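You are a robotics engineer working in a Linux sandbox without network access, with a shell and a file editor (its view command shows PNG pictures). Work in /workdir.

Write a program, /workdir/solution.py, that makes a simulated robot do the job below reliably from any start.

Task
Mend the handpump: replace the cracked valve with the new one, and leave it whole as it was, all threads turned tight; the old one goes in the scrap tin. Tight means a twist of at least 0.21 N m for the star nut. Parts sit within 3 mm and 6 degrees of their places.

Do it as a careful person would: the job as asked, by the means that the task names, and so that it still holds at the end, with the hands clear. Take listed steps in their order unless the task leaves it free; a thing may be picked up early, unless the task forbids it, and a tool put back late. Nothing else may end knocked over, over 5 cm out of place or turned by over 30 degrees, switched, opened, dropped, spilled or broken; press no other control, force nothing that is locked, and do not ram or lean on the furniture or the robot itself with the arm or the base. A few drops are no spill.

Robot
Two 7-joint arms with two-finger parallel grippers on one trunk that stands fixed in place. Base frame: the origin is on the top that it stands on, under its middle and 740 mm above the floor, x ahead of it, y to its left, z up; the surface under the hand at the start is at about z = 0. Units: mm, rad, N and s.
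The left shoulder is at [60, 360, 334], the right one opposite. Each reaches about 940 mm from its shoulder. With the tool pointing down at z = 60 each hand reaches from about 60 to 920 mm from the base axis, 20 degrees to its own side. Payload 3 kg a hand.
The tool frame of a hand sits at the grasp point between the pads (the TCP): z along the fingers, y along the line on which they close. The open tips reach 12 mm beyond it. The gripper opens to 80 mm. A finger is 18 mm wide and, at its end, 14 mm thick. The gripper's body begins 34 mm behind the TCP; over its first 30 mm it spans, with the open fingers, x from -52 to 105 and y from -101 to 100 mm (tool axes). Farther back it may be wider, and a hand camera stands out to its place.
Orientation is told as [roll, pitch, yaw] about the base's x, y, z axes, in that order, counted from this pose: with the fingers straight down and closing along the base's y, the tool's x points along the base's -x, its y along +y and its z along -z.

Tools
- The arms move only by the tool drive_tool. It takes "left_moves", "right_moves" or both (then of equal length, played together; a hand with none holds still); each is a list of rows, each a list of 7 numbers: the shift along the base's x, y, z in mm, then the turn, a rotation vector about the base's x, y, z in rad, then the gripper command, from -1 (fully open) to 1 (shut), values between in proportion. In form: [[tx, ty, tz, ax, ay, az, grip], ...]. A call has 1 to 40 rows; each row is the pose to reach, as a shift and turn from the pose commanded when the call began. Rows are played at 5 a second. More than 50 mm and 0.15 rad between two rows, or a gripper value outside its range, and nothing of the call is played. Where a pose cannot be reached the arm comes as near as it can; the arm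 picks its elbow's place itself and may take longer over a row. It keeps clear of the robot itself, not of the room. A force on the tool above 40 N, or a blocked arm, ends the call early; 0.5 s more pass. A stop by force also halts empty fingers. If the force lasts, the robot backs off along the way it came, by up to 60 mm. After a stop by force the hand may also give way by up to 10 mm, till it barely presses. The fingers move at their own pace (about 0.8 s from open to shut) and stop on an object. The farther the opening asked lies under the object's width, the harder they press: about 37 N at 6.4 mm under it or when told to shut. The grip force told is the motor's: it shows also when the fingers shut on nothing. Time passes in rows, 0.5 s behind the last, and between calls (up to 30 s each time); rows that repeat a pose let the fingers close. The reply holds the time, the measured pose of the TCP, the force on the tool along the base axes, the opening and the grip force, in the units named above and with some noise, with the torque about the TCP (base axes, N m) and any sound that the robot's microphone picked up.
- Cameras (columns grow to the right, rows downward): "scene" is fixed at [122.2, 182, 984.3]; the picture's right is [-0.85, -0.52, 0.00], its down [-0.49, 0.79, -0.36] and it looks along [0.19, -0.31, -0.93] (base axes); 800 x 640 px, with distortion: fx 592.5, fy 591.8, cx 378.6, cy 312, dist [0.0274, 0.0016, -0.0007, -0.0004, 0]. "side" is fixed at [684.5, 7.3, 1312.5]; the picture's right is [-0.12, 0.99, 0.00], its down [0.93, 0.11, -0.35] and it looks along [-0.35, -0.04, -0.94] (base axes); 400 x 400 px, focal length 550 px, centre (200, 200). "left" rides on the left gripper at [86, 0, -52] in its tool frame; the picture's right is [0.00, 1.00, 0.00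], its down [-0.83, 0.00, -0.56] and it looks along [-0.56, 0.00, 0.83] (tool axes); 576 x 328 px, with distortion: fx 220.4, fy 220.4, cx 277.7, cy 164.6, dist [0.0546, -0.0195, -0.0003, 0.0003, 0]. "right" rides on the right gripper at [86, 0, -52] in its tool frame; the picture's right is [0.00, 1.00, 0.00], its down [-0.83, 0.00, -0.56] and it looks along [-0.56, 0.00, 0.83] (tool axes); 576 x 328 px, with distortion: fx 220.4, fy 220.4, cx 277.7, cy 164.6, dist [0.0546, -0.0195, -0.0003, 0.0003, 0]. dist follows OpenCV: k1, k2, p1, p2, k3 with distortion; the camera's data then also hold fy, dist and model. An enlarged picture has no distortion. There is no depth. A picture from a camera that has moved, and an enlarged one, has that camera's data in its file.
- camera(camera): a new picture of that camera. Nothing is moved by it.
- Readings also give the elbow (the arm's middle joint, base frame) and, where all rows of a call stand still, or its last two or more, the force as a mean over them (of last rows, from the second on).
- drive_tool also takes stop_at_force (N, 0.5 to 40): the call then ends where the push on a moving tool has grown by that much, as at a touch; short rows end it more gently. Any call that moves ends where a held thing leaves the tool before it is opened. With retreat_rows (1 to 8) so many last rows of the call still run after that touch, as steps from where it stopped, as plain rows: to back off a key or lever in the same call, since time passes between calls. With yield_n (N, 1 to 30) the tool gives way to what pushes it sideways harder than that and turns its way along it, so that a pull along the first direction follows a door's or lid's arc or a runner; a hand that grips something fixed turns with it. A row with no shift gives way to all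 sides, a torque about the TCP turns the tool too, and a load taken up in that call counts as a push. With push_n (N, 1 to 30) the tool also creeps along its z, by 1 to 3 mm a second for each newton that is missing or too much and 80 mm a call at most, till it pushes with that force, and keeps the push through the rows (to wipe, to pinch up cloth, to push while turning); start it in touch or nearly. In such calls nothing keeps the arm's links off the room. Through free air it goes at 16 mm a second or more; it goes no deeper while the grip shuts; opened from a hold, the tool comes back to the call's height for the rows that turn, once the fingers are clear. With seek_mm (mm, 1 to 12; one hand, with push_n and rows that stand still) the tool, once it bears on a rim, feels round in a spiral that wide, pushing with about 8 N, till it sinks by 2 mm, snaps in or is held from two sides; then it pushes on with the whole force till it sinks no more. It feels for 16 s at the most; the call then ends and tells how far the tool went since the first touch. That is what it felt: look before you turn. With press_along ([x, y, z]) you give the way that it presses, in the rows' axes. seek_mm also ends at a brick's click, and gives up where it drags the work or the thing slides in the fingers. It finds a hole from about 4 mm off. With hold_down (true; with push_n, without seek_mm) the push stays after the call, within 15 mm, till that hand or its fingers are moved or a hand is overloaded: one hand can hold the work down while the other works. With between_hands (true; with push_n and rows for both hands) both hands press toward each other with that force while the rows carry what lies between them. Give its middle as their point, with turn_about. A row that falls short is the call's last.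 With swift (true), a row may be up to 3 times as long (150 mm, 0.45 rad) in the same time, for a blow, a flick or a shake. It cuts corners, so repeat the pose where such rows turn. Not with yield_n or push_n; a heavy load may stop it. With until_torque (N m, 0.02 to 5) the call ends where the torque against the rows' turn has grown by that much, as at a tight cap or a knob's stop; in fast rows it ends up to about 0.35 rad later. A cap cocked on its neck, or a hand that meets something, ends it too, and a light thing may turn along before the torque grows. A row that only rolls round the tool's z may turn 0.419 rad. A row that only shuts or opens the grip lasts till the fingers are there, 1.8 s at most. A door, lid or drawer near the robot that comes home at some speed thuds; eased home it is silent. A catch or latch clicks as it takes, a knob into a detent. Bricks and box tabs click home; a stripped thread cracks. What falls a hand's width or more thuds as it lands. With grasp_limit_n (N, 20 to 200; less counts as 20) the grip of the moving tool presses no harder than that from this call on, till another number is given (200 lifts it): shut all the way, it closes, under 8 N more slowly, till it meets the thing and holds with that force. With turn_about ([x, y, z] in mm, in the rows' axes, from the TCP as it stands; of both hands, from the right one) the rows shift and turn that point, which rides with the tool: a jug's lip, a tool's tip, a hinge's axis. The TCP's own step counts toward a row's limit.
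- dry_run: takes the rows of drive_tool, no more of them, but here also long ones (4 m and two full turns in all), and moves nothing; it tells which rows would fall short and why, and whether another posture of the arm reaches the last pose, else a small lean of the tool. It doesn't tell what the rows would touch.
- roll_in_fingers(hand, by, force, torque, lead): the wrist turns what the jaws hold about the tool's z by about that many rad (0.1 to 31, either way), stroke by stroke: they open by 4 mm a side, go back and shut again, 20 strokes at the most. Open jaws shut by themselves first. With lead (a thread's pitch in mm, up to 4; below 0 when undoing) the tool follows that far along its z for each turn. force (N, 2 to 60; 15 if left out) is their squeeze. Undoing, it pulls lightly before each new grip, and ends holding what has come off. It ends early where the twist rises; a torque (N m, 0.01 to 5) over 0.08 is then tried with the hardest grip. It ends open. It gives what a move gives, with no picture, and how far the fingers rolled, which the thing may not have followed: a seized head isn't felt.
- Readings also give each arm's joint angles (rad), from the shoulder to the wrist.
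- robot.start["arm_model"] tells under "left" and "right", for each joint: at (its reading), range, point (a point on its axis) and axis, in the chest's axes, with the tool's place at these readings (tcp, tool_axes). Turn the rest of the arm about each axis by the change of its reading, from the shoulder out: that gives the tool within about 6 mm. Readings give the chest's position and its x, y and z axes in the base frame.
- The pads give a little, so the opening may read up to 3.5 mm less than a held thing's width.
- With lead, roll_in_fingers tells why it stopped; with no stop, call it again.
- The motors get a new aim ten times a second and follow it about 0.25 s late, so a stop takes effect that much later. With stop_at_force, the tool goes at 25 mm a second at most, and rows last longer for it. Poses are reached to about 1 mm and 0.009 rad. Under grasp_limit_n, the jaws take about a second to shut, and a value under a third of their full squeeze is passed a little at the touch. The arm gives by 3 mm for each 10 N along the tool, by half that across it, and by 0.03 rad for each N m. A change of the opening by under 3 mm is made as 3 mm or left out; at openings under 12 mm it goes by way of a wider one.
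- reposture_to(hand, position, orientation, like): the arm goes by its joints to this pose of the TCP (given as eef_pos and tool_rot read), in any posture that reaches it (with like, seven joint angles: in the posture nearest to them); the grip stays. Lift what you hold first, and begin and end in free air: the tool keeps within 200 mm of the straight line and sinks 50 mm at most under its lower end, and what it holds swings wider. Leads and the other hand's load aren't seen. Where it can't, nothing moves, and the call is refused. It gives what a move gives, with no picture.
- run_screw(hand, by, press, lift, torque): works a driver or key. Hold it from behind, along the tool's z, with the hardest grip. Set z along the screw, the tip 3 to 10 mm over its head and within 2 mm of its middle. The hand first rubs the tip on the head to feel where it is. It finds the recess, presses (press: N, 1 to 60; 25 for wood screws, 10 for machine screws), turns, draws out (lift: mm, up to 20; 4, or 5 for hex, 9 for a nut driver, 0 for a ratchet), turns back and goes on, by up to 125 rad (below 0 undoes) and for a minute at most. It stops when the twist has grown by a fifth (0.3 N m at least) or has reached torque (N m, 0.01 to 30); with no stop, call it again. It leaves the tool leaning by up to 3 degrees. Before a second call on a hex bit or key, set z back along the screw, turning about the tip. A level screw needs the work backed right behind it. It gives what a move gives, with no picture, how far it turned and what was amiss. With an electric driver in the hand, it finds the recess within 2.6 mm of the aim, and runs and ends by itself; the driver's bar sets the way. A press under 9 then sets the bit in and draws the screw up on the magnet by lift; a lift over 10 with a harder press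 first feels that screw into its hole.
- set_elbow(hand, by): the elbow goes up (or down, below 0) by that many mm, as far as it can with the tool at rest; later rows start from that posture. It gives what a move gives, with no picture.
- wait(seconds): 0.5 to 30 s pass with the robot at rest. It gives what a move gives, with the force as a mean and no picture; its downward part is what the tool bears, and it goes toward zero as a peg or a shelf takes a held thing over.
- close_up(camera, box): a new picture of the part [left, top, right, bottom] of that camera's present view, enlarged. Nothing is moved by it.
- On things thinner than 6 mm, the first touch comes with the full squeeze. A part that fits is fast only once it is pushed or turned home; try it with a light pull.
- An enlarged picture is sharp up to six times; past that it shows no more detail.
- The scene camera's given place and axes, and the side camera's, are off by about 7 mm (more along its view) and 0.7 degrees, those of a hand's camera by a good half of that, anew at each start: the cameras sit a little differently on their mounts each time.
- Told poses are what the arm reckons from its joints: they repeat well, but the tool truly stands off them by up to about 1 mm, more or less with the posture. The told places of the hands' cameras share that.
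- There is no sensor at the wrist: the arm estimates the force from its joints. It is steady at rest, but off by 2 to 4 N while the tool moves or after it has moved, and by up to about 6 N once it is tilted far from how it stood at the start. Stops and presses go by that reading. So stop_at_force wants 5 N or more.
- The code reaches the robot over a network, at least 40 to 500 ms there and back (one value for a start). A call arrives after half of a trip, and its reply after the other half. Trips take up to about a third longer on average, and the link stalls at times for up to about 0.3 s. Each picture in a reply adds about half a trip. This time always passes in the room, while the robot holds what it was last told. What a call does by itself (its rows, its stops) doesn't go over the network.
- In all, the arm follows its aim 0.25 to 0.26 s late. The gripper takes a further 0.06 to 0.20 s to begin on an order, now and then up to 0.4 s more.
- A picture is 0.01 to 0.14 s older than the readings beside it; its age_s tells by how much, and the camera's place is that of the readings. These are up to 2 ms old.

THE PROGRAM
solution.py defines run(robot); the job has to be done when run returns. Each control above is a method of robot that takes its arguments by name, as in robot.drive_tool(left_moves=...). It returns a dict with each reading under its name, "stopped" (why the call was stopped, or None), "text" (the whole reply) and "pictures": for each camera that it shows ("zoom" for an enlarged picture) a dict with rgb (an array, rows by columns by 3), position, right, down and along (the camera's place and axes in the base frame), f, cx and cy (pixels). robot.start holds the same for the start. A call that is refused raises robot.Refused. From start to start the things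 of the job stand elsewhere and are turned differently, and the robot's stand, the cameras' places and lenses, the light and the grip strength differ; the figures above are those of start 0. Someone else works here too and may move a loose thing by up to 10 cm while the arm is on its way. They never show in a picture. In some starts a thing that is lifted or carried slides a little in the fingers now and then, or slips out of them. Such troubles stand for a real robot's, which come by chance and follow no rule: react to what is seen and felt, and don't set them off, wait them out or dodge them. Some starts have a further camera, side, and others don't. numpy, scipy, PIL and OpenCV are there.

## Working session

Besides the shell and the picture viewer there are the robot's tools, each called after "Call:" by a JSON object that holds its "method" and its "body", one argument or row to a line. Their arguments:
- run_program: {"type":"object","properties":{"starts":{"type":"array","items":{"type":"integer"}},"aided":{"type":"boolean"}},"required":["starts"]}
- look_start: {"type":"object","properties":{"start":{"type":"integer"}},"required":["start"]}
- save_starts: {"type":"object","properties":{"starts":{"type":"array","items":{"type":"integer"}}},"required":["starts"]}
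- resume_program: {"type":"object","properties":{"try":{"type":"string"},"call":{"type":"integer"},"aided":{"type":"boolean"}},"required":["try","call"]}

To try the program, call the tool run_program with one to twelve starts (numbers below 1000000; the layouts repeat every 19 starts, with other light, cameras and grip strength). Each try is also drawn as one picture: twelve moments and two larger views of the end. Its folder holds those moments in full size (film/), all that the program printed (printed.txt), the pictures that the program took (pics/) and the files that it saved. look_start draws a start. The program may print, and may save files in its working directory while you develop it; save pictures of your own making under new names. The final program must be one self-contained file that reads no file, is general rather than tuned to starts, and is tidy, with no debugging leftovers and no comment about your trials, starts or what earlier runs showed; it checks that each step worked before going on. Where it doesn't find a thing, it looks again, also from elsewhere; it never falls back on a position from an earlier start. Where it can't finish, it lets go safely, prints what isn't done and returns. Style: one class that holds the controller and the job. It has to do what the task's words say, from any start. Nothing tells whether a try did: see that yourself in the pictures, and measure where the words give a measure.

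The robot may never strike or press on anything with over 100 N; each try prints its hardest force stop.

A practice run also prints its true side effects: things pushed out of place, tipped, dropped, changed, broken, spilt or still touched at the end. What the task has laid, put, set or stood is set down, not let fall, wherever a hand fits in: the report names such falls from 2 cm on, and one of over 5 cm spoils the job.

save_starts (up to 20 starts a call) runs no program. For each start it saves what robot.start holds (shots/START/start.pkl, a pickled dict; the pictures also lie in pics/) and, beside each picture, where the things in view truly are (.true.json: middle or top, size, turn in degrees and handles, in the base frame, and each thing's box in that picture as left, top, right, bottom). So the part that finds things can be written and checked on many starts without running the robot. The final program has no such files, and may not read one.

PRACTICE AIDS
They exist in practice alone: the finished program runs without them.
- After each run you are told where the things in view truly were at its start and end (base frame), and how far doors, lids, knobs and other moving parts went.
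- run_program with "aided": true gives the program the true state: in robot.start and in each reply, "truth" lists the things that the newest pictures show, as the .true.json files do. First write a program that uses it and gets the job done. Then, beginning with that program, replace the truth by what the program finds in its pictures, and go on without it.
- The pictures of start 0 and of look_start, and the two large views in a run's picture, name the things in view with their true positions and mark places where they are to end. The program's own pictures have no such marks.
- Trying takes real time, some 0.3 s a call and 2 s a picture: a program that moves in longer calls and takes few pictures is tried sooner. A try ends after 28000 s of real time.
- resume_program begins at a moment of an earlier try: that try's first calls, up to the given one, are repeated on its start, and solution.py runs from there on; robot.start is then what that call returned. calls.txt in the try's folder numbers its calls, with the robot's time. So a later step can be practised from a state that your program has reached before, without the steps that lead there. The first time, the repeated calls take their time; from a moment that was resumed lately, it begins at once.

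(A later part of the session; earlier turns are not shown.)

```bash
cd /workdir; sed -n 330,700p dev/core.py
```

```text
        rgb = cv2.remap(rgb, *maps, cv2.INTER_LINEAR, borderMode=cv2.BORDER_REPLICATE)
    rgb = rgb.astype(np.float32)
    red, green, blue = np.log(cv2.GaussianBlur(rgb, (0, 0), 0.8) + 4).transpose(2, 0, 1)
    return {"told": frame(picture["position"], np.array([picture[axis] for axis in ("right", "down", "along")], float).T),
            "f": f, "centre": centre, "tone": np.dstack([red - green, blue - green, green]),
            "lab": cv2.GaussianBlur(cv2.cvtColor(rgb / 255, cv2.COLOR_RGB2Lab), (0, 0), 0.8)}


def project(view, points):
    seen = (points - view["eye"][:3, 3]) @ view["eye"][:3, :3]
    return seen[..., :2] / np.maximum(seen[..., 2:], 8) * view["f"] + view["centre"]


def scale_at(view, point):
    """Pixels per mm."""
    return view["f"] / max(30, (point - view["eye"][:3, 3]) @ view["eye"][:3, 2])


def sample(image, pixels, outside=0):
    pixels = pixels.astype(np.float32)
    return cv2.remap(image, pixels[..., 0], pixels[..., 1], cv2.INTER_LINEAR, borderValue=(outside,) * 3)


def fill(image, pixels, value):
    cv2.fillConvexPoly(image, cv2.convexHull((pixels * 8).astype(np.int32)), value, shift=3)


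def colour_evidence(tone):
    """For each colour from -1 (surely not) to 1; tone is counted from the table's. Black may be the barrel's bore."""
    u, v, light = tone.transpose(2, 0, 1)
    red = (u + 0.6 * v - 0.3) / 0.08
    return np.clip([0 * u, np.maximum((-0.2 - u) / 0.06, np.minimum(0, (-2.2 - light) / 0.3)), red,
                    np.minimum((u - v - 0.38) / 0.1, -red),
                    np.min([(-0.8 - light) / 0.2, (u + 0.02) / 0.05, -red, (v + 0.3) / 0.1], 0),
                    np.minimum((v - u - 0.11) / 0.05, (u + 0.25) / 0.06), np.maximum(0, (-1.5 - light) / 0.3)], -1, 1)


def cover(view, points, size):
    """The pixels that a convex solid covers, also where it reaches behind the camera."""
    mask, depth = np.zeros(size[::-1], np.uint8), (points - view["eye"][:3, 3]) @ view["eye"][:3, 2] - 8
    front, back = depth > 0, depth <= 0
    if front.any():
        share = depth[front, None] / (depth[front, None] - depth[back])
        cuts = points[front, None] + (points[back] - points[front, None]) * share[..., None]
        fill(mask, project(view, np.vstack([points[front], cuts.reshape(-1, 3)])).clip(-4000, 4000), 1)
    return cv2.dilate(mask, np.ones((3, 3))) > 0


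def weigh(view, model, others, point=None):
    """A copy of the view with the evidence for a shape; a smaller one if the shape is known to be near a point.

    Things of the same colour give no evidence for it, and things in front of it little against it.
    """
    extent = 36 if point is None else scale_at(view, point) * model["size"]
    away = np.inf if point is None else np.linalg.norm(point - view["eye"][:3, 3])
    shrink = max(1, extent / 36)
    size = (round(view["tone"].shape[1] / shrink), round(view["tone"].shape[0] / shrink))
    small = dict(view, f=view["f"] / shrink, centre=(view["centre"] + 0.5) / shrink - 0.5)
    evidence = colour_evidence(cv2.resize(view["tone"], size, interpolation=cv2.INTER_AREA))
    for other, at in others:
        for piece in other["solids"]:
            mask = cover(small, put(at, piece["points"]), size)
            if depth_outside(piece, put(np.linalg.inv(at), view["eye"][None, :3, 3]))[0] < away - model["size"] / 2:
                evidence[:, mask] = np.maximum(evidence[:, mask], 0 if other is view["fingers"] else -0.2)
            for colour in [piece["colour"]] if 0 < piece["colour"] < BORE else range(GREEN, BORE):
                evidence[colour][mask] = np.minimum(evidence[colour][mask], 0.15)
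    if model is LOOKS["leaflet"]:
        evidence[GREY] = np.maximum(evidence[GREY], evidence[GREEN])
    return dict(small, evidence=evidence, area=(extent / shrink) ** 2)


def overlap(model, at, view):
    """The evidence inside a shape's outline less that just outside it; and how far that inside agrees (-1 to 1)."""
    pieces = [(put(at, piece["points"]), piece["colour"]) for piece in model["solids"] if piece["colour"]]
    pieces.sort(key=lambda p: -np.sum((p[0].mean(0) - view["eye"][:3, 3]) ** 2))
    pixels = [project(view, points) for points, _ in pieces]
    size, every = view["evidence"].shape[:0:-1], np.vstack(pixels)
    low, high = np.clip(every.min(0) - 5, 0, size).astype(int), np.clip(every.max(0) + 7, 0, size).astype(int)
    if (high <= low).any():
        return 0.0, 0.0
    label = np.zeros((high - low)[::-1], np.uint8)
    for outline, (_, colour) in zip(pixels, pieces):
        fill(label, outline - low, colour)
    window = view["evidence"][:, low[1]:high[1], low[0]:high[0]]
    inside = np.take_along_axis(window, label[None], 0)
    border = (cv2.dilate(label, np.ones((11, 11))) > 0) & (cv2.dilate(label, np.ones((5, 5))) == 0)
    total = float(inside.sum() - 2 * (window[model["solids"][0]["colour"]][border] - 0.15).clip(0).sum())
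    return total, total / (np.abs(inside).sum() + 10)


def peaks(model, views, height, count):
    """The places at that height where the views agree best on the shape's colours."""
    grid = np.mgrid[-40:660:5, -560:561:5, height:height + 1].reshape(3, 140, -1).transpose(1, 2, 0)
    colours = list({piece["colour"] for piece in model["solids"]} - {BORE})
    heat = sum(sample(view["evidence"][colours].max(0), project(view, grid)) for view in views)
    blur = model["size"] / 10
    heat = cv2.GaussianBlur(heat, (0, 0), blur) - cv2.GaussianBlur(heat, (0, 0), 2 * blur)
    top = (heat == cv2.dilate(heat, np.ones((9, 9)))) & (heat > 0.02)
    return list(grid[top][np.argsort(-heat[top])[:count]])


def attitudes(model, point, loose):
    """Frames of a shape with its middle at the point, in all the ways that it may stand, lean or lie."""
    headings = np.arange(18) * np.pi / 9
    if not loose:
        rots = [turn(yaw) for yaw in headings]
    elif model is BARREL:
        rots = [turn(yaw, rad(tilt)) @ turn(rad(spin)) for yaw in headings for tilt, spins in BARREL_RESTS.items() for spin in spins]
    else:
        rots = [turn(0), turn(0, np.pi)] + [turn(yaw, rad(tilt)) for yaw in headings for tilt in (25, 58, 90, 140)]
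    return [frame(point - rot @ model["middle"], rot) for rot in rots]


def grounded(model, at, moves):
    """The frame raised out of the table; or set on it, if the moves keep its height."""
    height = lowest(model, at)
    return frame(at[:3, 3] - [0, 0, min(height, 0) if moves[:, 2].any() else height], at[:3, :3])


def climb(score, at, moves, pivot, tries, rng):
    """A random search with shrinking steps for the frame with the best score."""
    best, at = score(at)
    for size in np.geomspace(1, 0.06, tries):
        step = size * (rng.normal(size=len(moves)) * (rng.random(len(moves)) < 0.55)) @ moves
        value, trial = score(nudge(at, step, put(at, pivot)))
        if value > best:
            best, at = value, trial
    return best, at


def hidden(points, eye, things):
    covered = np.zeros(len(points), bool)
    for model, at in things:
        local, source = put(np.linalg.inv(at), points), put(np.linalg.inv(at), eye)
        for piece in model["solids"]:
            normals, offsets = piece["planes"][:, :3], piece["planes"][:, 3] + 0.25
            a, b = local @ normals.T + offsets, normals @ source + offsets
            share = a / np.where(a == b, 1e-9, a - b)
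            covered |= np.where(a > b, share, 0).max(1).clip(0) < np.where(a <= b, share, 1).min(1).clip(max=1)
    return covered


def edge_points(model, at, view, blockers):
    """Points (in the shape's frame) on its visible outlines and marks, and the normals in the picture."""
    curves = [piece["points"][cv2.convexHull(project(view, put(at, piece["points"])).astype(np.float32),
                                             returnPoints=False).ravel()] for piece in model["solids"]] + model["marks"]
    a, b = np.vstack(curves), np.vstack([np.roll(curve, -1, 0) for curve in curves])
    along = project(view, put(at, b)) - project(view, put(at, a))
    length = np.linalg.norm(along, axis=1).clip(1e-6, 1500)
    ends = np.cumsum(length)
    spots = np.arange(1, ends[-1], np.clip(ends[-1] / 300, 2, 8))
    k = np.searchsorted(ends, spots)
    points = b[k] + (a[k] - b[k]) * ((ends[k] - spots) / length[k])[:, None]
    normals = along[k, ::-1] * [-1, 1] / np.linalg.norm(along[k], axis=1, keepdims=True).clip(1e-6)
    pixels = project(view, put(at, points))
    keep = ((pixels > 12) & (pixels < np.array(view["lab"].shape[1::-1]) - 12)).all(1)
    keep[keep] = ~hidden(put(at, points[keep]), view["eye"][:3, 3], [(model, at)] + blockers)
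    return points[keep], normals[keep]


def nearest_edges(view, pixels, normals, reach):
    """How far along each normal the likeliest edge lies, and how clear it is (0 to 1)."""
    steps = np.arange(-int(reach) - 3, int(reach) + 4.0)
    lines = pixels[:, None] + steps[:, None] * normals[:, None]
    profile = sum(sample(view["lab"], lines + side * normals[:, None, ::-1] * [-1, 1]) for side in (-2, 0, 2)) / 3
    slope = np.linalg.norm((profile[:, 2:] - profile[:, :-2]) * [0.6, 1, 1], axis=2)
    before, here, after, steps = slope[:, :-2], slope[:, 1:-1], slope[:, 2:], steps[2:-2]
    strength = here * (here >= before) * (here >= after)
    best = np.arange(len(pixels)), (np.sqrt(strength) * np.exp(-0.5 * (steps / reach) ** 2)).argmax(1)
    bend = np.minimum(before[best] - 2 * here[best] + after[best], -1e-6)
    return steps[best[1]] + np.clip(0.5 * (before[best] - after[best]) / bend, -0.5, 0.5), np.clip(strength[best] / 6, 0, 1)


def fit_edges(place, count, reaches):
    """Fits unknowns of unit spread to edges. place(x) lists (shape, frame, view, blockers).

    Returns the unknowns and the share of the outlines that lies on edges in the pictures.
    """
    x, share = np.zeros(count), 0.0
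    for reach in reaches:
        found, limits, weights, hits = {}, [], [], []
        for k, (model, at, view, blockers) in enumerate(place(x)):
            points, normals = edge_points(model, at, view, blockers)
            if len(points) >= 8:
                pixels, scale = project(view, put(at, points)), scale_at(view, put(at, points).mean(0))
                error = 0.5 + 0.25 * scale
                shift, clear = nearest_edges(view, pixels, normals, max(2, reach * scale))
                found[k] = points, normals / error, pixels + normals * shift[:, None]
                weights.append(clear * min(1, 40 / len(points)))
                limits.append(np.full(len(points), max(1, 0.3 * reach * scale / error)))
                hits.append((np.abs(shift) < 1.6 * error) * np.minimum(1, 1.6 * clear))
        if not found:
            return x, 0.0
        weights, limits, share = np.concatenate(weights), np.concatenate(limits), np.concatenate(hits).mean()

        def misses(unknowns):
            return np.concatenate([((project(view, put(at, found[k][0])) - found[k][2]) * found[k][1]).sum(1)
                                   for k, (_, at, view, _) in enumerate(place(unknowns)) if k in found])
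        miss, step = misses(x), np.zeros(count)
        slope = np.stack([(misses(x + 0.01 * unit) - miss) / 0.01 for unit in np.eye(count)], 1)
        for k in range(6):
            weight = weights / (1 + ((miss + slope @ step) / (limits * max(1, 3 - k))) ** 2)
            step = -np.linalg.solve(slope.T @ (slope * weight[:, None]) + np.eye(count), slope.T @ (weight * miss) + x)
        x = x + step
    return x, share


def standing(shift, spin=0.0):
    """Moves of a thing that keeps its height and stays upright."""
    return np.diag([shift, shift, 0, 0, 0, spin])[[0, 1, 5]]


def tumbling(shift, spin):
    return np.diag([shift] * 3 + [spin] * 3)


# ---------------------------------------------------------------- the controller and the job

class Mender:
    def __init__(self, robot):
        self.robot, self.now = robot, robot.start
        self.rng = np.random.default_rng(0)
        self.where = {"robot": np.eye(4)}               # the frames of the things that stand
        self.load = {}                                  # hand: (name, frame in the tool, width)
        self.mount = {hand: CAMERA for hand in SIDE}    # how each camera truly sits in its tool
        self.shift = {hand: np.zeros(3) for hand in SIDE}   # makes both arms agree on the pump's place
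        self.bias = {hand: np.zeros(3) for hand in SIDE}    # makes a tool's readings agree with its camera's
        self.table_tone, self.overview, self.usual = {}, [], {}
        self.threaded = {hand + " nut" for hand in SIDE}
        self.refusals, self.mishaps = {}, []
        self.pose = {hand: np.zeros(6) for hand in SIDE}
        self.aim, self.opening = {}, {hand: self.gap(hand) for hand in SIDE}
        for hand in SIDE:
            self.take_reading(hand)

    # ------------------------------------------------------------ moving

    def gap(self, hand):
        return self.now[hand + "_finger_gap"]

    def tool(self, hand):
        return frame(self.now[hand + "_eef_pos"] + self.bias[hand] + self.shift[hand],
                     Rotation.from_euler("xyz", self.now[hand + "_tool_rot"]).as_matrix() @ DOWN)

    def take_reading(self, hand, at=None):
        """Counts further moves from the measured pose."""
        at, yaw = self.tool(hand) if at is None else at, self.pose[hand][3]
        yaw += wrap(np.arctan2(-at[0, 1], at[1, 1]) - yaw)
        tilt, roll = np.arctan2(-at[2, 0], -at[2, 2]), np.arcsin(at[2, 1])
        self.aim[hand], self.pose[hand] = at, np.array([*at[:3, 3], yaw, tilt, roll])

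    def rows(self, hand, steps):
        aim = self.aim[hand]
        return [[*map(float, pose[:3] - aim[:3, 3]),
                 *map(float, Rotation.from_matrix(tool_frame(pose)[:3, :3] @ aim[:3, :3].T).as_rotvec()),
                 float(np.clip(1 - gap / 40, -1, 1))] for pose, gap in steps]

    def play(self, hand, steps, **options):
        """Plays (pose, opening) steps; False if they were stopped. Raises if the load is lost."""
        while steps:
            count = 1
            while count < min(40, len(steps)) and abs(steps[count][0][3] - self.pose[hand][3]) < 2.6:
                count += 1
            self.now = self.robot.drive_tool(**{hand + "_moves": self.rows(hand, steps[:count])}, **options)
            (pose, self.opening[hand]), steps = steps[count - 1], steps[count:]
            self.aim[hand], self.pose[hand] = tool_frame(pose), pose.copy()
            stopped = self.now["stopped"]
            if stopped:
                self.take_reading(hand)
            if hand in self.load and (self.gap(hand) < self.load[hand][2] - 8 or "left the tool" in (stopped or "")):
                raise RuntimeError("the %s has left the fingers" % self.load.pop(hand)[0])
            if stopped:
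                return False
        return True

    def move(self, hand, *poses, gap=None, step=40.0, rest=0, **options):
        path = trace([self.pose[hand], *poses], step, 0.135) + [poses[-1]] * rest
        return self.play(hand, [(pose, self.opening[hand] if gap is None else gap) for pose in path], **options)

    def grip(self, hand, gap):
        self.play(hand, [(self.pose[hand], gap)] * 2)
        return self.gap(hand)

    def arrive(self, hand, *poses, gap=None, gently=False):
        """Moves through the poses, gently where room is scarce. Backs up and raises unless it gets to the last one."""
        path = trace([self.pose[hand], *poses], 25 if hand in self.load else 40, 0.135)
        points, passed = np.vstack([PALM, finger_points(self.gap(hand))]), [self.pose[hand]]
        legs = list(zip([self.pose[hand], *path], path))
        for scarce, part in itertools.groupby(legs, lambda leg: gently or self.room(np.linspace(*leg, 3)[1:], points) < 12):
            part = [end for _, end in part]
            passed += part
            done = self.move(hand, *part, gap=gap, rest=1, **(GENTLY if scarce else {"step": 41}))
            if done and np.linalg.norm(self.tool(hand)[:3, 3] - part[-1][:3]) > 1.5:
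                self.take_reading(hand)
                done = self.move(hand, part[-1], **GENTLY)
            if not done or np.linalg.norm(self.tool(hand)[:3, 3] - part[-1][:3]) > 5:
                self.take_reading(hand)
                self.mishaps.append((hand, poses[-1]))
                trail = trace(passed, 5, 0.05)
                here = np.linalg.norm((trail - self.pose[hand]) * [1, 1, 1, 100, 100, 100], axis=1).argmin()
                self.move(hand, *trail[here::-1][:10], **GENTLY)
                raise RuntimeError("the %s hand was stopped on its way" % hand)

    def unwind(self, hand):
        """Gives a free arm its usual posture again once its wrist has flipped or a joint is near its end."""
        joints = np.array(self.now[hand + "_joint angles"])
        if self.usual and (joints[5] < 0.15 or np.abs(joints[[0, 2, 4]]).max() > 2.5):
            self.move(hand, self.pose[hand] + UP * max(0, 345 - self.pose[hand][2]), **GENTLY)
            self.take_reading(hand)
            with contextlib.suppress(self.robot.Refused):
                self.now = self.robot.reposture_to(hand=hand, **self.usual[hand])
                self.pose[hand] = high_pose(hand, *LOOKOUTS[0])
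                self.take_reading(hand)

    def touch_down(self, hand, pose):
        """Lowers the load until it bears; returns how far above the pose that is."""
        if self.move(hand, pose + 5 * UP, step=4, stop_at_force=12):
            self.move(hand, pose - 12 * UP, step=1.3, stop_at_force=8)
        self.take_reading(hand)
        return self.pose[hand][2] - pose[2]

    # ------------------------------------------------------------ planning

    def things(self, *skip):
        return [(SHAPES[name], at) for name, at in self.where.items() if name not in skip]

    def room(self, poses, points, things=None):
        """The least distance of points that ride with the tool from the things and the table."""
        points = np.vstack([put(tool_frame(pose), points) for pose in poses])
        return min(points[:, 2].min(), distance(points, self.things() if things is None else things))

    def wrist_room(self, hand, poses):
        return distance(np.vstack([wrist_points(hand, pose) for pose in poses]), self.things("robot"))

    def strain(self, hand, pose):
        """How awkward a pose is for the arm; infinite where it is out of the question."""
        wrist = backed(pose, 207)[:3]
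        reach = wrist - [60, 360 * SIDE[hand], 334]
        span = np.linalg.norm(reach)
        twist = abs(pose[3] - np.arctan2(reach[1], reach[0]) + SIDE[hand] * np.pi / 4)
        if not 225 < span < 800 or twist > 2.5:
            return np.inf
        outward = (pose[:2] - wrist[:2]) @ reach[:2] / np.linalg.norm(reach[:2]) / 207
        cramped = max(0, 410 - span, 280 - np.hypot(wrist[0] - 60, wrist[1] + 360 * SIDE[hand]), 190 - np.hypot(*wrist[:2]))
        mishaps = sum(np.linalg.norm((pose - bad) / [60, 60, 250, 1, 0.3, 0.3]) < 1 for which, bad in self.mishaps if which == hand)
        return (cramped / 30 + max(0, span - 600) / 100 + 2 * max(0, twist - 1.3) + 0.2 * twist + 5 * mishaps
                + 2 * abs(pose[4]) + 3 * abs(pose[5]) + 8 * max(0, outward - 0.15))

    def crowding(self, hand, pose, gap, things, rise=60):
        """How tightly the hand sits among things at a pose, behind it and above it; infinite if it touches."""
        poses = [pose + height * UP for height in {0, 0.4 * rise, rise}] + [backed(pose, length) for length in (20, 45, 70, 95)]
        if self.room(poses, finger_points(gap), things) < 1.5 or things and self.wrist_room(hand, [pose]) < WRIST:
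            return np.inf
        room = self.room(poses, PALM, things)
        return max(0, 25 - room) / 5 if room > 4 else np.inf

    def dry_run(self, hand, poses):
        steps = [(pose, self.opening[hand]) for pose in trace([self.pose[hand], *poses], 400, 1.5)]
        return self.robot.dry_run(**{hand + "_moves": self.rows(hand, steps)})["text"]

    def route(self, hand, goal, then=()):
        """Corners of a clear way to the goal, from where the arm can go on to the further poses."""
        points = np.vstack([PALM, finger_points(self.gap(hand))])
        if hand in self.load:
            points = np.vstack([points, put(self.load[hand][1], SKINS[self.load[hand][0]])])
        least = min(4, self.room([self.pose[hand]], points)) - 1.5
        starts = itertools.takewhile(lambda pose: self.room([pose], points) > least, self.pose[hand] + np.outer(range(0, 70, 8), UP))
        start = max(starts, key=lambda pose: min(12, self.room([pose], points)))
        ends = max(1, min(self.room([start], points), self.room([goal], points)) - 1.5)
        wrist = min(WRIST, self.wrist_room(hand, [start, goal]) - 1.5)
        ways, refusals = [[start, *way] for way in detours(start, goal)], 0
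```

```bash
cd /workdir; sed -n 700,1100p dev/core.py
```

```text
        ways, refusals = [[start, *way] for way in detours(start, goal)], 0
        for need in sorted({min(ends, 20), min(ends, 6)}, reverse=True):
            for way in list(ways):
                path = trace(way, 20, 0.15)
                if (self.wrist_room(hand, path) >= wrist
                        and all(self.room(path[k:k + 3], points) >= need for k in range(0, len(path), 3))):
                    verdict = self.dry_run(hand, way + list(then))
                    if IN_REACH in verdict:
                        return way
                    ways, refusals = [other for other in ways if other is not way], refusals + 1
                    if refusals >= 10 or "no clear posture" in verdict:
                        return None
        return None

    def travel(self, hand, goal, way=None):
        way = way or self.route(hand, goal)
        if way is None:
            raise RuntimeError("the %s hand has no clear way" % hand)
        self.arrive(hand, *way)

    def go(self, hand, goal):
        """Travels to the goal if there is a way to it."""
        if np.abs((self.pose[hand] - goal) * [1, 1, 1, 100, 100, 100]).max() < 3:
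            return True
        way = self.route(hand, goal)
        if way:
            self.travel(hand, goal, way)
        return bool(way)

    def stand_by(self, hand):
        return any(self.go(hand, high_pose(hand, *post)) for post in STANDBYS)

    def make_way_for(self, hand):
        self.stand_by("left" if hand == "right" else "right")

    # ------------------------------------------------------------ seeing

    def view(self, hand, point=None, radius=0.0):
        """A picture of a hand's camera: whole, or enlarged about a point (None if that is out of view)."""
        if point is None:
            view = read_picture(self.robot.camera(camera=hand)["pictures"][hand])
        else:
            whole = dict(next(view for view in self.overview if view["hand"] == hand), eye=self.tool(hand) @ self.mount[hand])
            pixel, size = project(whole, point), np.array(whole["lab"].shape[1::-1])
            if (pixel < 0).any() or (pixel > size).any():
                return None
            half = np.clip(radius * scale_at(whole, point), 28, size[1] / 2 - 4) * size / size[1]
            pixel = np.clip(pixel, half, size - half)
            part = [int(k) for k in (*(pixel - half), *(pixel + half))]
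            view = read_picture(self.robot.close_up(camera=hand, box=part)["pictures"]["zoom"])
        tool = frame(self.shift[hand]) @ view["told"] @ np.linalg.inv(CAMERA)
        self.bias[hand] += tool[:3, 3] - self.tool(hand)[:3, 3]
        self.take_reading(hand, tool)
        table = self.table_tone.setdefault(hand, np.median(view["tone"][15:150, 200:380].reshape(-1, 3), axis=0))
        return dict(view, hand=hand, tool=tool, eye=tool @ self.mount[hand], tone=view["tone"] - table,
                    fingers=fingers(self.gap(hand)), load=self.load.get(hand))

    def blockers(self, name, view):
        """The (shape, frame) pairs that may hide a thing in a view; the fingers come last."""
        load = [(SHAPES[load[0]], view["tool"] @ load[1]) for load in [view["load"]] if load and load[0] != name]
        return self.things(name) + load + [(view["fingers"], view["tool"])]

    def close_views(self, hand, name, at):
        view = self.view(hand, middle(SHAPES[name], at), SHAPES[name]["size"] * 1.15 + 14)
        return [view] if view else []

    def calibrate(self, hand, views, pump=None):
        """Finds how a camera sits on its hand, from the pads and from the pump; returns the pump's frame."""
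        spread, moves = np.array([3, 3, 7, 0.005, 0.005, 0.005]), np.diag([4, 4, 1, 0, 0, 0.03])[[0, 1, 2, 5]]

        def unpack(x, error):
            return CAMERA @ nudge(error, x[:6] * spread, np.zeros(3)), pump is not None and nudge(pump, x[6:] @ moves, pump[:3, 3])

        def place(x, error):
            mount, at = unpack(x, error)
            items = []
            for view in views:
                view, grip = dict(view, eye=view["tool"] @ mount), view["fingers"]
                items.append((dict(grip, solids=grip["solids"][:2]), view["tool"], view, []))
                if pump is not None:
                    items.append((SHAPES["pump"], at, view, [(grip, view["tool"])] + self.things("base", "robot", *LOOSE)))
            return items
        starts, reaches = [np.linalg.inv(CAMERA) @ self.mount[hand]], (5, 4, 3, 2, 1.5, 1, 1)
        if pump is None:
            guesses = itertools.product(range(-6, 7, 2), range(-6, 7, 3), range(-10, 11, 5))
            starts, reaches = [frame(guess) for guess in guesses], (2, 2, 1.5, 1, 1)
        fits = [(fit_edges(lambda x: place(x, error), 10, reaches), error) for error in starts]
        (x, share), error = max(fits, key=lambda fit: fit[0][1])
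        if share < 0.35:
            raise RuntimeError("the %s camera's pictures do not fit the pads and the pump" % hand)
        self.mount[hand], at = unpack(x, error)
        for view in views:
            view["eye"] = view["tool"] @ self.mount[hand]
        return at

    def weighed(self, name, views, near):
        """The views with their evidence for a thing that is near that frame."""
        return [weigh(view, LOOKS[name], self.blockers(name, view), middle(LOOKS[name], near)) for view in views]

    def match(self, name, views, seeds, moves, keep=1, tries=120, pivot=None, settle=False):
        """The best few frames of a thing in weighed views: (evidence, share of the outline that agrees, frame)."""
        model = LOOKS[name]

        def score(at):
            at = grounded(model, at, moves) if settle else at
            value = sum(overlap(model, at, view)[0] / view["area"] for view in views)
            return value - (self.misfit(name, at) / 15 if settle and name in LOOSE else 0), at
        pivot = model["middle"] if pivot is None else pivot
        ranked = sorted(map(score, seeds), key=lambda pair: -pair[0])
        ranked = [climb(score, at, moves, pivot, tries // 3, self.rng) for _, at in ranked[:4 * keep]]
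        ranked = [climb(score, at, moves / 2, pivot, tries, self.rng) for _, at in sorted(ranked, key=lambda pair: -pair[0])[:keep]]
        return sorted([(value, max(overlap(model, at, view)[1] for view in views), at)
                       for value, at in ranked], key=lambda item: -item[0])

    def misfit(self, name, at):
        """How far a part that stood so would float in the air or lie within other things."""
        apart = distance(put(at, SKINS[name][::2]), self.things(name))
        return max(0, -apart - 2, min(apart - 3, lowest(SHAPES[name], at) - 1))

    def refine(self, name, views, at, moves, pivot=None):
        """The frame of a thing by its edges, and the share of them that the pictures bear out."""
        model = LOOKS[name]
        pivot, views = put(at, model["middle"] if pivot is None else pivot), [(view, self.blockers(name, view)) for view in views]
        x, share = fit_edges(lambda x: [(model, nudge(at, x @ moves, pivot), *view) for view in views], len(moves), (3, 2, 1.5, 1, 1))
        return nudge(at, x @ moves, pivot), share

    def levelled(self, name, at):
        """The frame stood quite upright, and on the table, where it is so within the pictures' error."""
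        model = SHAPES[name]
        if slant(at) * model["size"] < 2.5:
            at = frame(middle(model, at) - turn(heading(at)) @ model["middle"], turn(heading(at)))
            at[2, 3] *= at[2, 3] > 2.5
        return at

    def confirm(self, name, views):
        """Looks for a thing close to its known place and notes where it is; False if it is not there."""
        at, size = self.where[name], SHAPES[name]["size"]
        if not views:
            return False
        level = slant(at) < 1e-3 and min(abs(at[2, 3]), abs(at[2, 3] - SEAT_Z)) < 1e-3
        spin, weighed, fits = 2 / size * (name in ("barrel", "tin")), self.weighed(name, views, at), []
        coarse, fine = (standing(4, spin), standing(3, spin)) if level else (tumbling(1.5, 1 / size), tumbling(2, 1.5 / size))
        for doubt, seed in ((0, at), (0.12, spun(at, np.pi)))[:1 + (name == "barrel")]:
            value, agree, matched = self.match(name, weighed, [seed], coarse)[0]
            fits += [(*self.refine(name, views, start, fine), agree, np.log(max(value, 0.01)) - doubt) for start in (seed, matched)]
        at, share, agree, _ = max(fits, key=lambda fit: fit[1] + fit[3])
        if name in LOOSE and share < (0.55 if name == "barrel" else 0.8) and agree > 0:
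            other, better = self.exact_place(name, views, at)
            if better > max(0.68, share + 0.1):
                at, share, agree = other, better, 1
        if share < (0.4 if agree > 0.2 or name == "tin" else 0.8):
            return False
        self.where[name] = self.levelled(name, at)
        return True

    def rough_places(self, name, views):
        """The frames in which whole pictures may show a thing, the likeliest first."""
        model, loose = LOOKS[name], name in LOOSE
        moves = tumbling(model["size"] / 5, 0.25) if loose else standing(model["size"] / 4, 0.2)
        if name == "leaflet":
            groups = [[frame([x, y, 0], turn(yaw)) for x in range(300, 650, 50) for y in range(-400, 401, 50)]
                      for yaw in (-0.5, 0, 0.5)]
        else:
            weighed = [weigh(view, model, self.blockers(name, view)) for view in views]
            groups = [attitudes(model, point, loose) for rise in (0, 50)[:1 + loose]
                      for point in peaks(model, weighed, int(model["middle"][2]) + rise, 4)]
        keep, places = 4 if name == "barrel" else 1, []
        found = [self.match(name, self.weighed(name, views, seeds[0]), seeds, moves, keep, settle=True)[0] for seeds in groups]
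        for _, agree, at in sorted(found, key=lambda item: -item[0]):
            point = middle(model, at)
            if (agree > 0.2 and (np.abs(point - WORKSPACE[0]) < WORKSPACE[1]).all()
                    and all(np.linalg.norm(point - middle(model, other)) > model["size"] for other in places)):
                places.append(at)
        return places

    def exact_place(self, name, views, rough):
        """The frame of a thing from enlarged pictures, and the share of its edges that they bear out."""
        model, size, loose = LOOKS[name], SHAPES[name]["size"], name in LOOSE
        moves = tumbling(size / 7, 0.2) if loose else standing(size / 7, 0.15)
        found, weighed = [(-np.inf, 0, rough)], self.weighed(name, views, rough)
        for _ in range(2):
            best = max(found, key=lambda item: item[0])[2]
            seeds = attitudes(model, middle(model, best), loose)
            found += self.match(name, weighed, [best] + seeds, moves, keep=3, tries=40 * len(moves), settle=True)
        best = max(found, key=lambda item: item[0])[2]
        if loose:
            for side in (1, -1):
                flat = [at for at in seeds if side * at[2, 2] > 0.99]
                found += self.match(name, weighed, flat, moves[[0, 1, 2, 5]], settle=True)
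        if name == "barrel":
            for spin in range(45, 360, 45):
                found += self.match(name, weighed, [spun(best, rad(spin))], moves / 2, settle=True)
        top = max(value for value, *_ in found)
        moves = tumbling(3, 2 / size) if loose else standing(4, 0.05)
        fits = [(*self.refine(name, views, at, moves), value / max(top, 0.01)) for value, _, at in found[1:]]
        at, share, _ = max(fits, key=lambda fit: fit[1] + fit[2] + 0.04 * (slant(fit[0]) < 0.1))
        return self.levelled(name, at), max(share, np.mean([self.refine(name, [view], at, standing(3))[1] for view in views]))

    def lookouts(self):
        """Gives the hands' pictures from where they are, then moves the free ones from one high pose to the next."""
        yield [self.view(hand) for hand in SIDE]
        for post in LOOKOUTS:
            hands = [hand for hand in SIDE if hand not in self.load
                     and np.abs(self.pose[hand] - high_pose(hand, *post)).max() > 3 and self.go(hand, high_pose(hand, *post))]
            if hands:
                yield [self.view(hand) for hand in hands]

    def find(self, *names):
        """Looks for things all over the table, from further places till each is well seen."""
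        whole, close, doubtful = [], {name: [] for name in names}, {}
        for views in self.lookouts():
            whole = whole[-2:] + views
            for name in (name for name in names if name not in self.where):
                fits = []
                for rough in self.rough_places(name, whole)[:3]:
                    at, share = self.inspect(name, rough, [view["hand"] for view in views], close[name])
                    if share > (0.68 if name in LOOSE else 0.3):
                        self.where[name] = at
                        break
                    if share > 0.45:
                        fits.append((share, at))
                if fits:
                    doubtful[name] = max(fits, key=lambda fit: fit[0])[1]
            if all(name in self.where for name in names):
                return
        self.where = {**doubtful, **self.where}
        for name in names:
            if name not in self.where and name != "leaflet":
                raise RuntimeError("the %s cannot be found" % name)

    def inspect(self, name, rough, hands, close):
        """Adds enlarged pictures of a rough place to the close ones; returns the frame in them and its share."""
        if name == "leaflet":
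            return rough, 1.0
        close += [view for hand in hands for view in self.close_views(hand, name, rough)]
        clear = {tuple(view["told"][:3, 3].round(-1)): view for view in close if self.shows(view, name, rough)}
        if not clear:
            return rough, 0.0
        at, share = self.exact_place(name, list(clear.values())[-4:], rough)
        return at, share if len(clear) > 1 or slant(at) == at[2, 3] == 0 else min(share, 0.5)

    def shows(self, view, name, at):
        """Whether a good part of a thing is within the view and not behind others."""
        points = put(at, SHAPES[name]["points"][::3])
        pixels = project(view, points)
        inside = ((pixels > 0) & (pixels < view["lab"].shape[1::-1])).all(1)
        return np.mean(inside & ~hidden(points, view["eye"][:3, 3], self.blockers(name, view))) > 0.4

    def survey(self):
        """Raises the hands, learns how their cameras sit, and finds the things of the job."""
        for hand in SIDE:
            self.move(hand, self.pose[hand] + UP * max(0, 345 - self.pose[hand][2]), gap=80)
            self.travel(hand, high_pose(hand, *LOOKOUTS[0]))
        self.usual = {hand: {key: list(self.now[hand + reading]) for key, reading in (
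            ("position", "_eef_pos"), ("orientation", "_tool_rot"), ("like", "_joint angles"))} for hand in SIDE}
        self.overview = [self.view(hand) for hand in SIDE]
        for view in self.overview:
            self.calibrate(view["hand"], [view])
        self.find("pump", "leaflet")
        self.note_pump(self.where.pop("pump"))
        self.find("tin", "new valve")

    def note_pump(self, at):
        self.where["base"] = self.where["bench"] = at
        for name in ("barrel", *self.threaded):
            self.where[name] = self.home(name)

    def home(self, name):
        """A part's place in the whole pump."""
        if name.endswith("nut"):
            side = SIDE[name.split()[0]] * np.sign(self.where["base"][1, 1])
            return self.where["base"] @ frame([0, STUD_Y * side, NUT_Z])
        return self.where["base"] @ frame([0, 0, BARREL_Z if name == "barrel" else SEAT_Z])

    def check_load(self, hand, swung=0.0):
        """Measures how the held part sits in the fingers, where it may have slid or swung."""
        name, held, width = self.load[hand]
        views = self.close_views(hand, name, tool_frame(self.pose[hand]) @ held) or [self.view(hand)]
        axes = turn(self.pose[hand][3], 0, self.pose[hand][5])
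        self.load[hand] = name, self.fit_load(name, held, views, axes, swung), width

    def fit_load(self, name, held, views, axes, swung):
        """A held part's frame in the tool. A slide is likelier than a swing, and that than any other change."""
        tool, (ahead, across, up), size = views[0]["tool"], axes.T, SHAPES[name]["size"]
        at, pivot, fits = tool @ held, put(np.linalg.inv(held), PAD), []
        slides = np.pad([3 * up, size / 100 * ahead, 0.4 * across], ((0, 0), (0, 3)))
        swings = np.pad([0.06 * across, 0.04 * at[:3, 2] * (name == "barrel"), 0.01 * ahead], ((0, 0), (3, 0)))
        angles, weighed = np.linspace(0, swung, 1 + int(abs(swung) / 0.15)), self.weighed(name, views, at)
        for doubt, moves, angles in ((0, slides, [0]), (0.05, np.vstack([slides, swings]), angles),
                                     (0.1, tumbling(size / 12, 0.15), [*angles, -0.4, 0.4])):
            if doubt < 0.1 or max(fit[0] for fit in fits) < 0.6:
                seeds = [nudge(at, np.array([*-slide * size * up, *angle * across]), put(tool, PAD))
                         for slide in (0, 0.1, 0.2, 0.35) for angle in angles]
                for start in (at, self.match(name, weighed, seeds, moves, tries=40 * len(moves), pivot=pivot)[0][2]):
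                    found, share = self.refine(name, views, start, moves, pivot)
                    fits.append((share - doubt, found))
        share, at = max(fits, key=lambda fit: fit[0])
        return np.linalg.inv(tool) @ at if share > 0.3 else held

    # ------------------------------------------------------------ picking and placing

    def is_bare(self, points):
        """Whether the first pictures show nothing but table at the points."""
        tones = [sample(view["tone"], project(view, points[None]), 9)[0] for view in self.overview]
        return np.any([(np.abs(tone) < [0.1, 0.12, 0.9]).all(1) for tone in tones], axis=0).mean() > 0.95

    def elbow_room(self, name, at):
        """How far a part that stands there is from the other things, less what it needs."""
        points = put(at, SKINS[name][::3])
        least = distance(points, self.things(name)) - 40
        need = 185 if name == "barrel" else 115
        for other in ("base", "tin", "new valve", "old valve", "barrel"):
            if other != name and other in self.where:
                least = min(least, np.linalg.norm(at[:2, 3] - self.where[other][:2, 3]) - max(need, 150 * (other == "barrel")))
        return least

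    def spots(self, name, start):
        """Free places on the table for a part, the best first: near, in the open, and with nothing on the way."""
        found, model, base = [], SHAPES[name], self.where["base"]
        low, foot = self.things(name, "base", "barrel", "robot"), model["solids"][0]["points"][::4] * [1, 1, 0] @ base[:3, :3].T
        for x, y in itertools.product(range(150, 511, 20), range(-440, 441, 20)):
            at = frame([x, y, 0], base[:3, :3])
            if self.elbow_room(name, at) > 0 and self.is_bare(np.vstack([
                    ring(share * (model["size"] + 25), 0, x, y, 12) for share in (0.3, 0.65, 1)])):
                line = np.linspace([*start[:2], 12], [x, y, 12], 10)
                apart = np.linalg.norm(line[:, :2] - base[:2, 3], axis=1)
                crossing = 2.5 * (distance((line[2:, None] + foot).reshape(-1, 3), low) < 12) + 6 * (apart.min() < min(apart[0] - 8, 130))
                astray = max(0, -y * SIDE.get(name.split()[0], 0) - 100) / 20
                found.append((np.hypot(x - start[0], y - start[1]) / 100 + max(0, 300 - x) / 60 + crossing + astray, at))
        spots = []
        for cost, at in sorted(found, key=lambda item: item[0]):
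            if all(np.linalg.norm(at[:2, 3] - other[:2, 3]) > 50 for _, other in spots):
                spots.append((cost, at))
        return spots

    def target(self, name, goal):
        if goal == "tin":
            return self.where["tin"] @ frame([0, 0, TIN_FLOOR])
        return self.home(name) @ frame([0, 0, THREAD * name.endswith("nut")])

    def has_arrived(self, name, goal):
        at = self.where[name]
        if goal == "aside":
            return slant(at) < 0.05 and at[2, 3] < 3 and self.elbow_room(name, at) > -20
        off = np.linalg.inv(self.where["tin"] if goal == "tin" else self.home(name)) @ at
        if goal == "tin":
            return (np.abs(middle(SHAPES[name], off)) < [40, 25, 24]).all()
        return np.linalg.norm(off[:3, 3]) < 2.6 and slant(off) < 0.07 and (name != "barrel" or abs(heading(off)) < 0.07)

    def swing(self, hand):
        """The yaws between which a hand turns its nut, clockwise end first."""
        inner = wrap(2 * heading(self.where["base"])) / 2 - SIDE[hand] * rad(91)
        return sorted([inner, inner - SIDE[hand] * STROKE])

    def leanings(self, name, held, start, goal):
        """(cost, tilt, roll) to put down a held part: upright, so that it falls upright, or lying as it was taken."""
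        upright, barrel = upright_tilt(held), name == "barrel"
        if goal == "tin":
            options = [(0, upright, 0), (0, wrap(upright + np.pi), 0)]
        elif goal == "pump":
            options = [(0, upright, 0)] if abs(upright) < (0.3 if barrel else 0.65) else []
        else:
            shorts = (0, 0.12, 0.24) if barrel else np.arange(0, 3, 0.12)
            options = [(8 * short + 12 * np.searchsorted(SHAPES[name]["tips"], short), upright - np.sign(upright) * short, 0)
                       for short in shorts if short == 0 or abs(upright) - short > 0.55]
            if slant(tool_frame(start) @ held) > 0.6:
                options.append((15 if barrel else 50, *start[4:]))
        return [option for option in options if abs(option[1]) < 1.4]

    def placing_yaws(self, hand, name, goal, at, stood, tilt):
        """The yaws at which a hand may set down a part that would stand so at a yaw of 0."""
        if name == "barrel" and (goal == "pump" or abs(tilt) < 0.2 > slant(stood)):
            return heading(at) - heading(stood) + np.arange(-2, 3, 2 if goal == "pump" else 1) * np.pi
        if name.endswith("nut") and goal == "pump":
            return self.swing(hand)[1:] if name.startswith(hand) and abs(tilt - NUT_TILT) < 0.2 else []
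        return -SIDE[hand] * rad(np.arange(-150, 256, 30 if goal == "aside" else 15))

    def end_grip(self, name, at):
        """(strain, hand, pose) of the easiest grip that takes a lying part from its top end."""
        point, tilt = (put(at, [0, 0, 120]), 0.7) if name == "barrel" else ([*at[:2, 3], 18], 0.55)
        poses = [pad_pose(point, np.arctan2(at[1, 2], at[0, 2]) + k * np.pi, tilt if k % 2 else -tilt)
                 for k in range(-2, 3) if k % 2 or at[2, 2] > -0.15 or name != "barrel"]
        return min(((self.strain(hand, pose), hand, pose) for hand in SIDE for pose in poses), key=lambda grip: grip[0])

    def placings(self, hand, name, held, width, start, goal, spots):
        """Ways to put down a part that is held at the start pose: (cost, its frame, the hand's pose), best first."""
        model, things, options, gap = SHAPES[name], self.things(name), [], clear_gap(name, width)
        for extra, tilt, roll in self.leanings(name, held, start, goal):
            foot = self.target(name, goal)[:3, 3] if goal == "pump" else np.zeros(3)
            level, group = holding_pose(model, held, foot, 0, tilt, roll), []
            stood = tool_frame(level) @ held
            if self.crowding(hand, level, gap, []) == np.inf:
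                continue
            for cost, at in spots if goal == "aside" else [(0, self.target(name, goal))]:
                for yaw in self.placing_yaws(hand, name, goal, at, stood, tilt):
                    pose = np.array([*at[:3, 3] + turn(yaw) @ (level[:3] - foot), yaw, tilt, roll])
                    effort = self.strain(hand, pose) + (1 if name == "barrel" else 0.4) * abs(yaw - start[3])
                    if goal == "aside" and slant(stood) > model["tips"][0] and effort < np.inf:
                        effort += 2 * self.end_grip(name, tool_frame(pose) @ held)[0] + 2 * self.rng.random()
                    group.append((extra + cost + effort, at, pose))
            options += sorted(group, key=lambda option: option[0])[:60]
```

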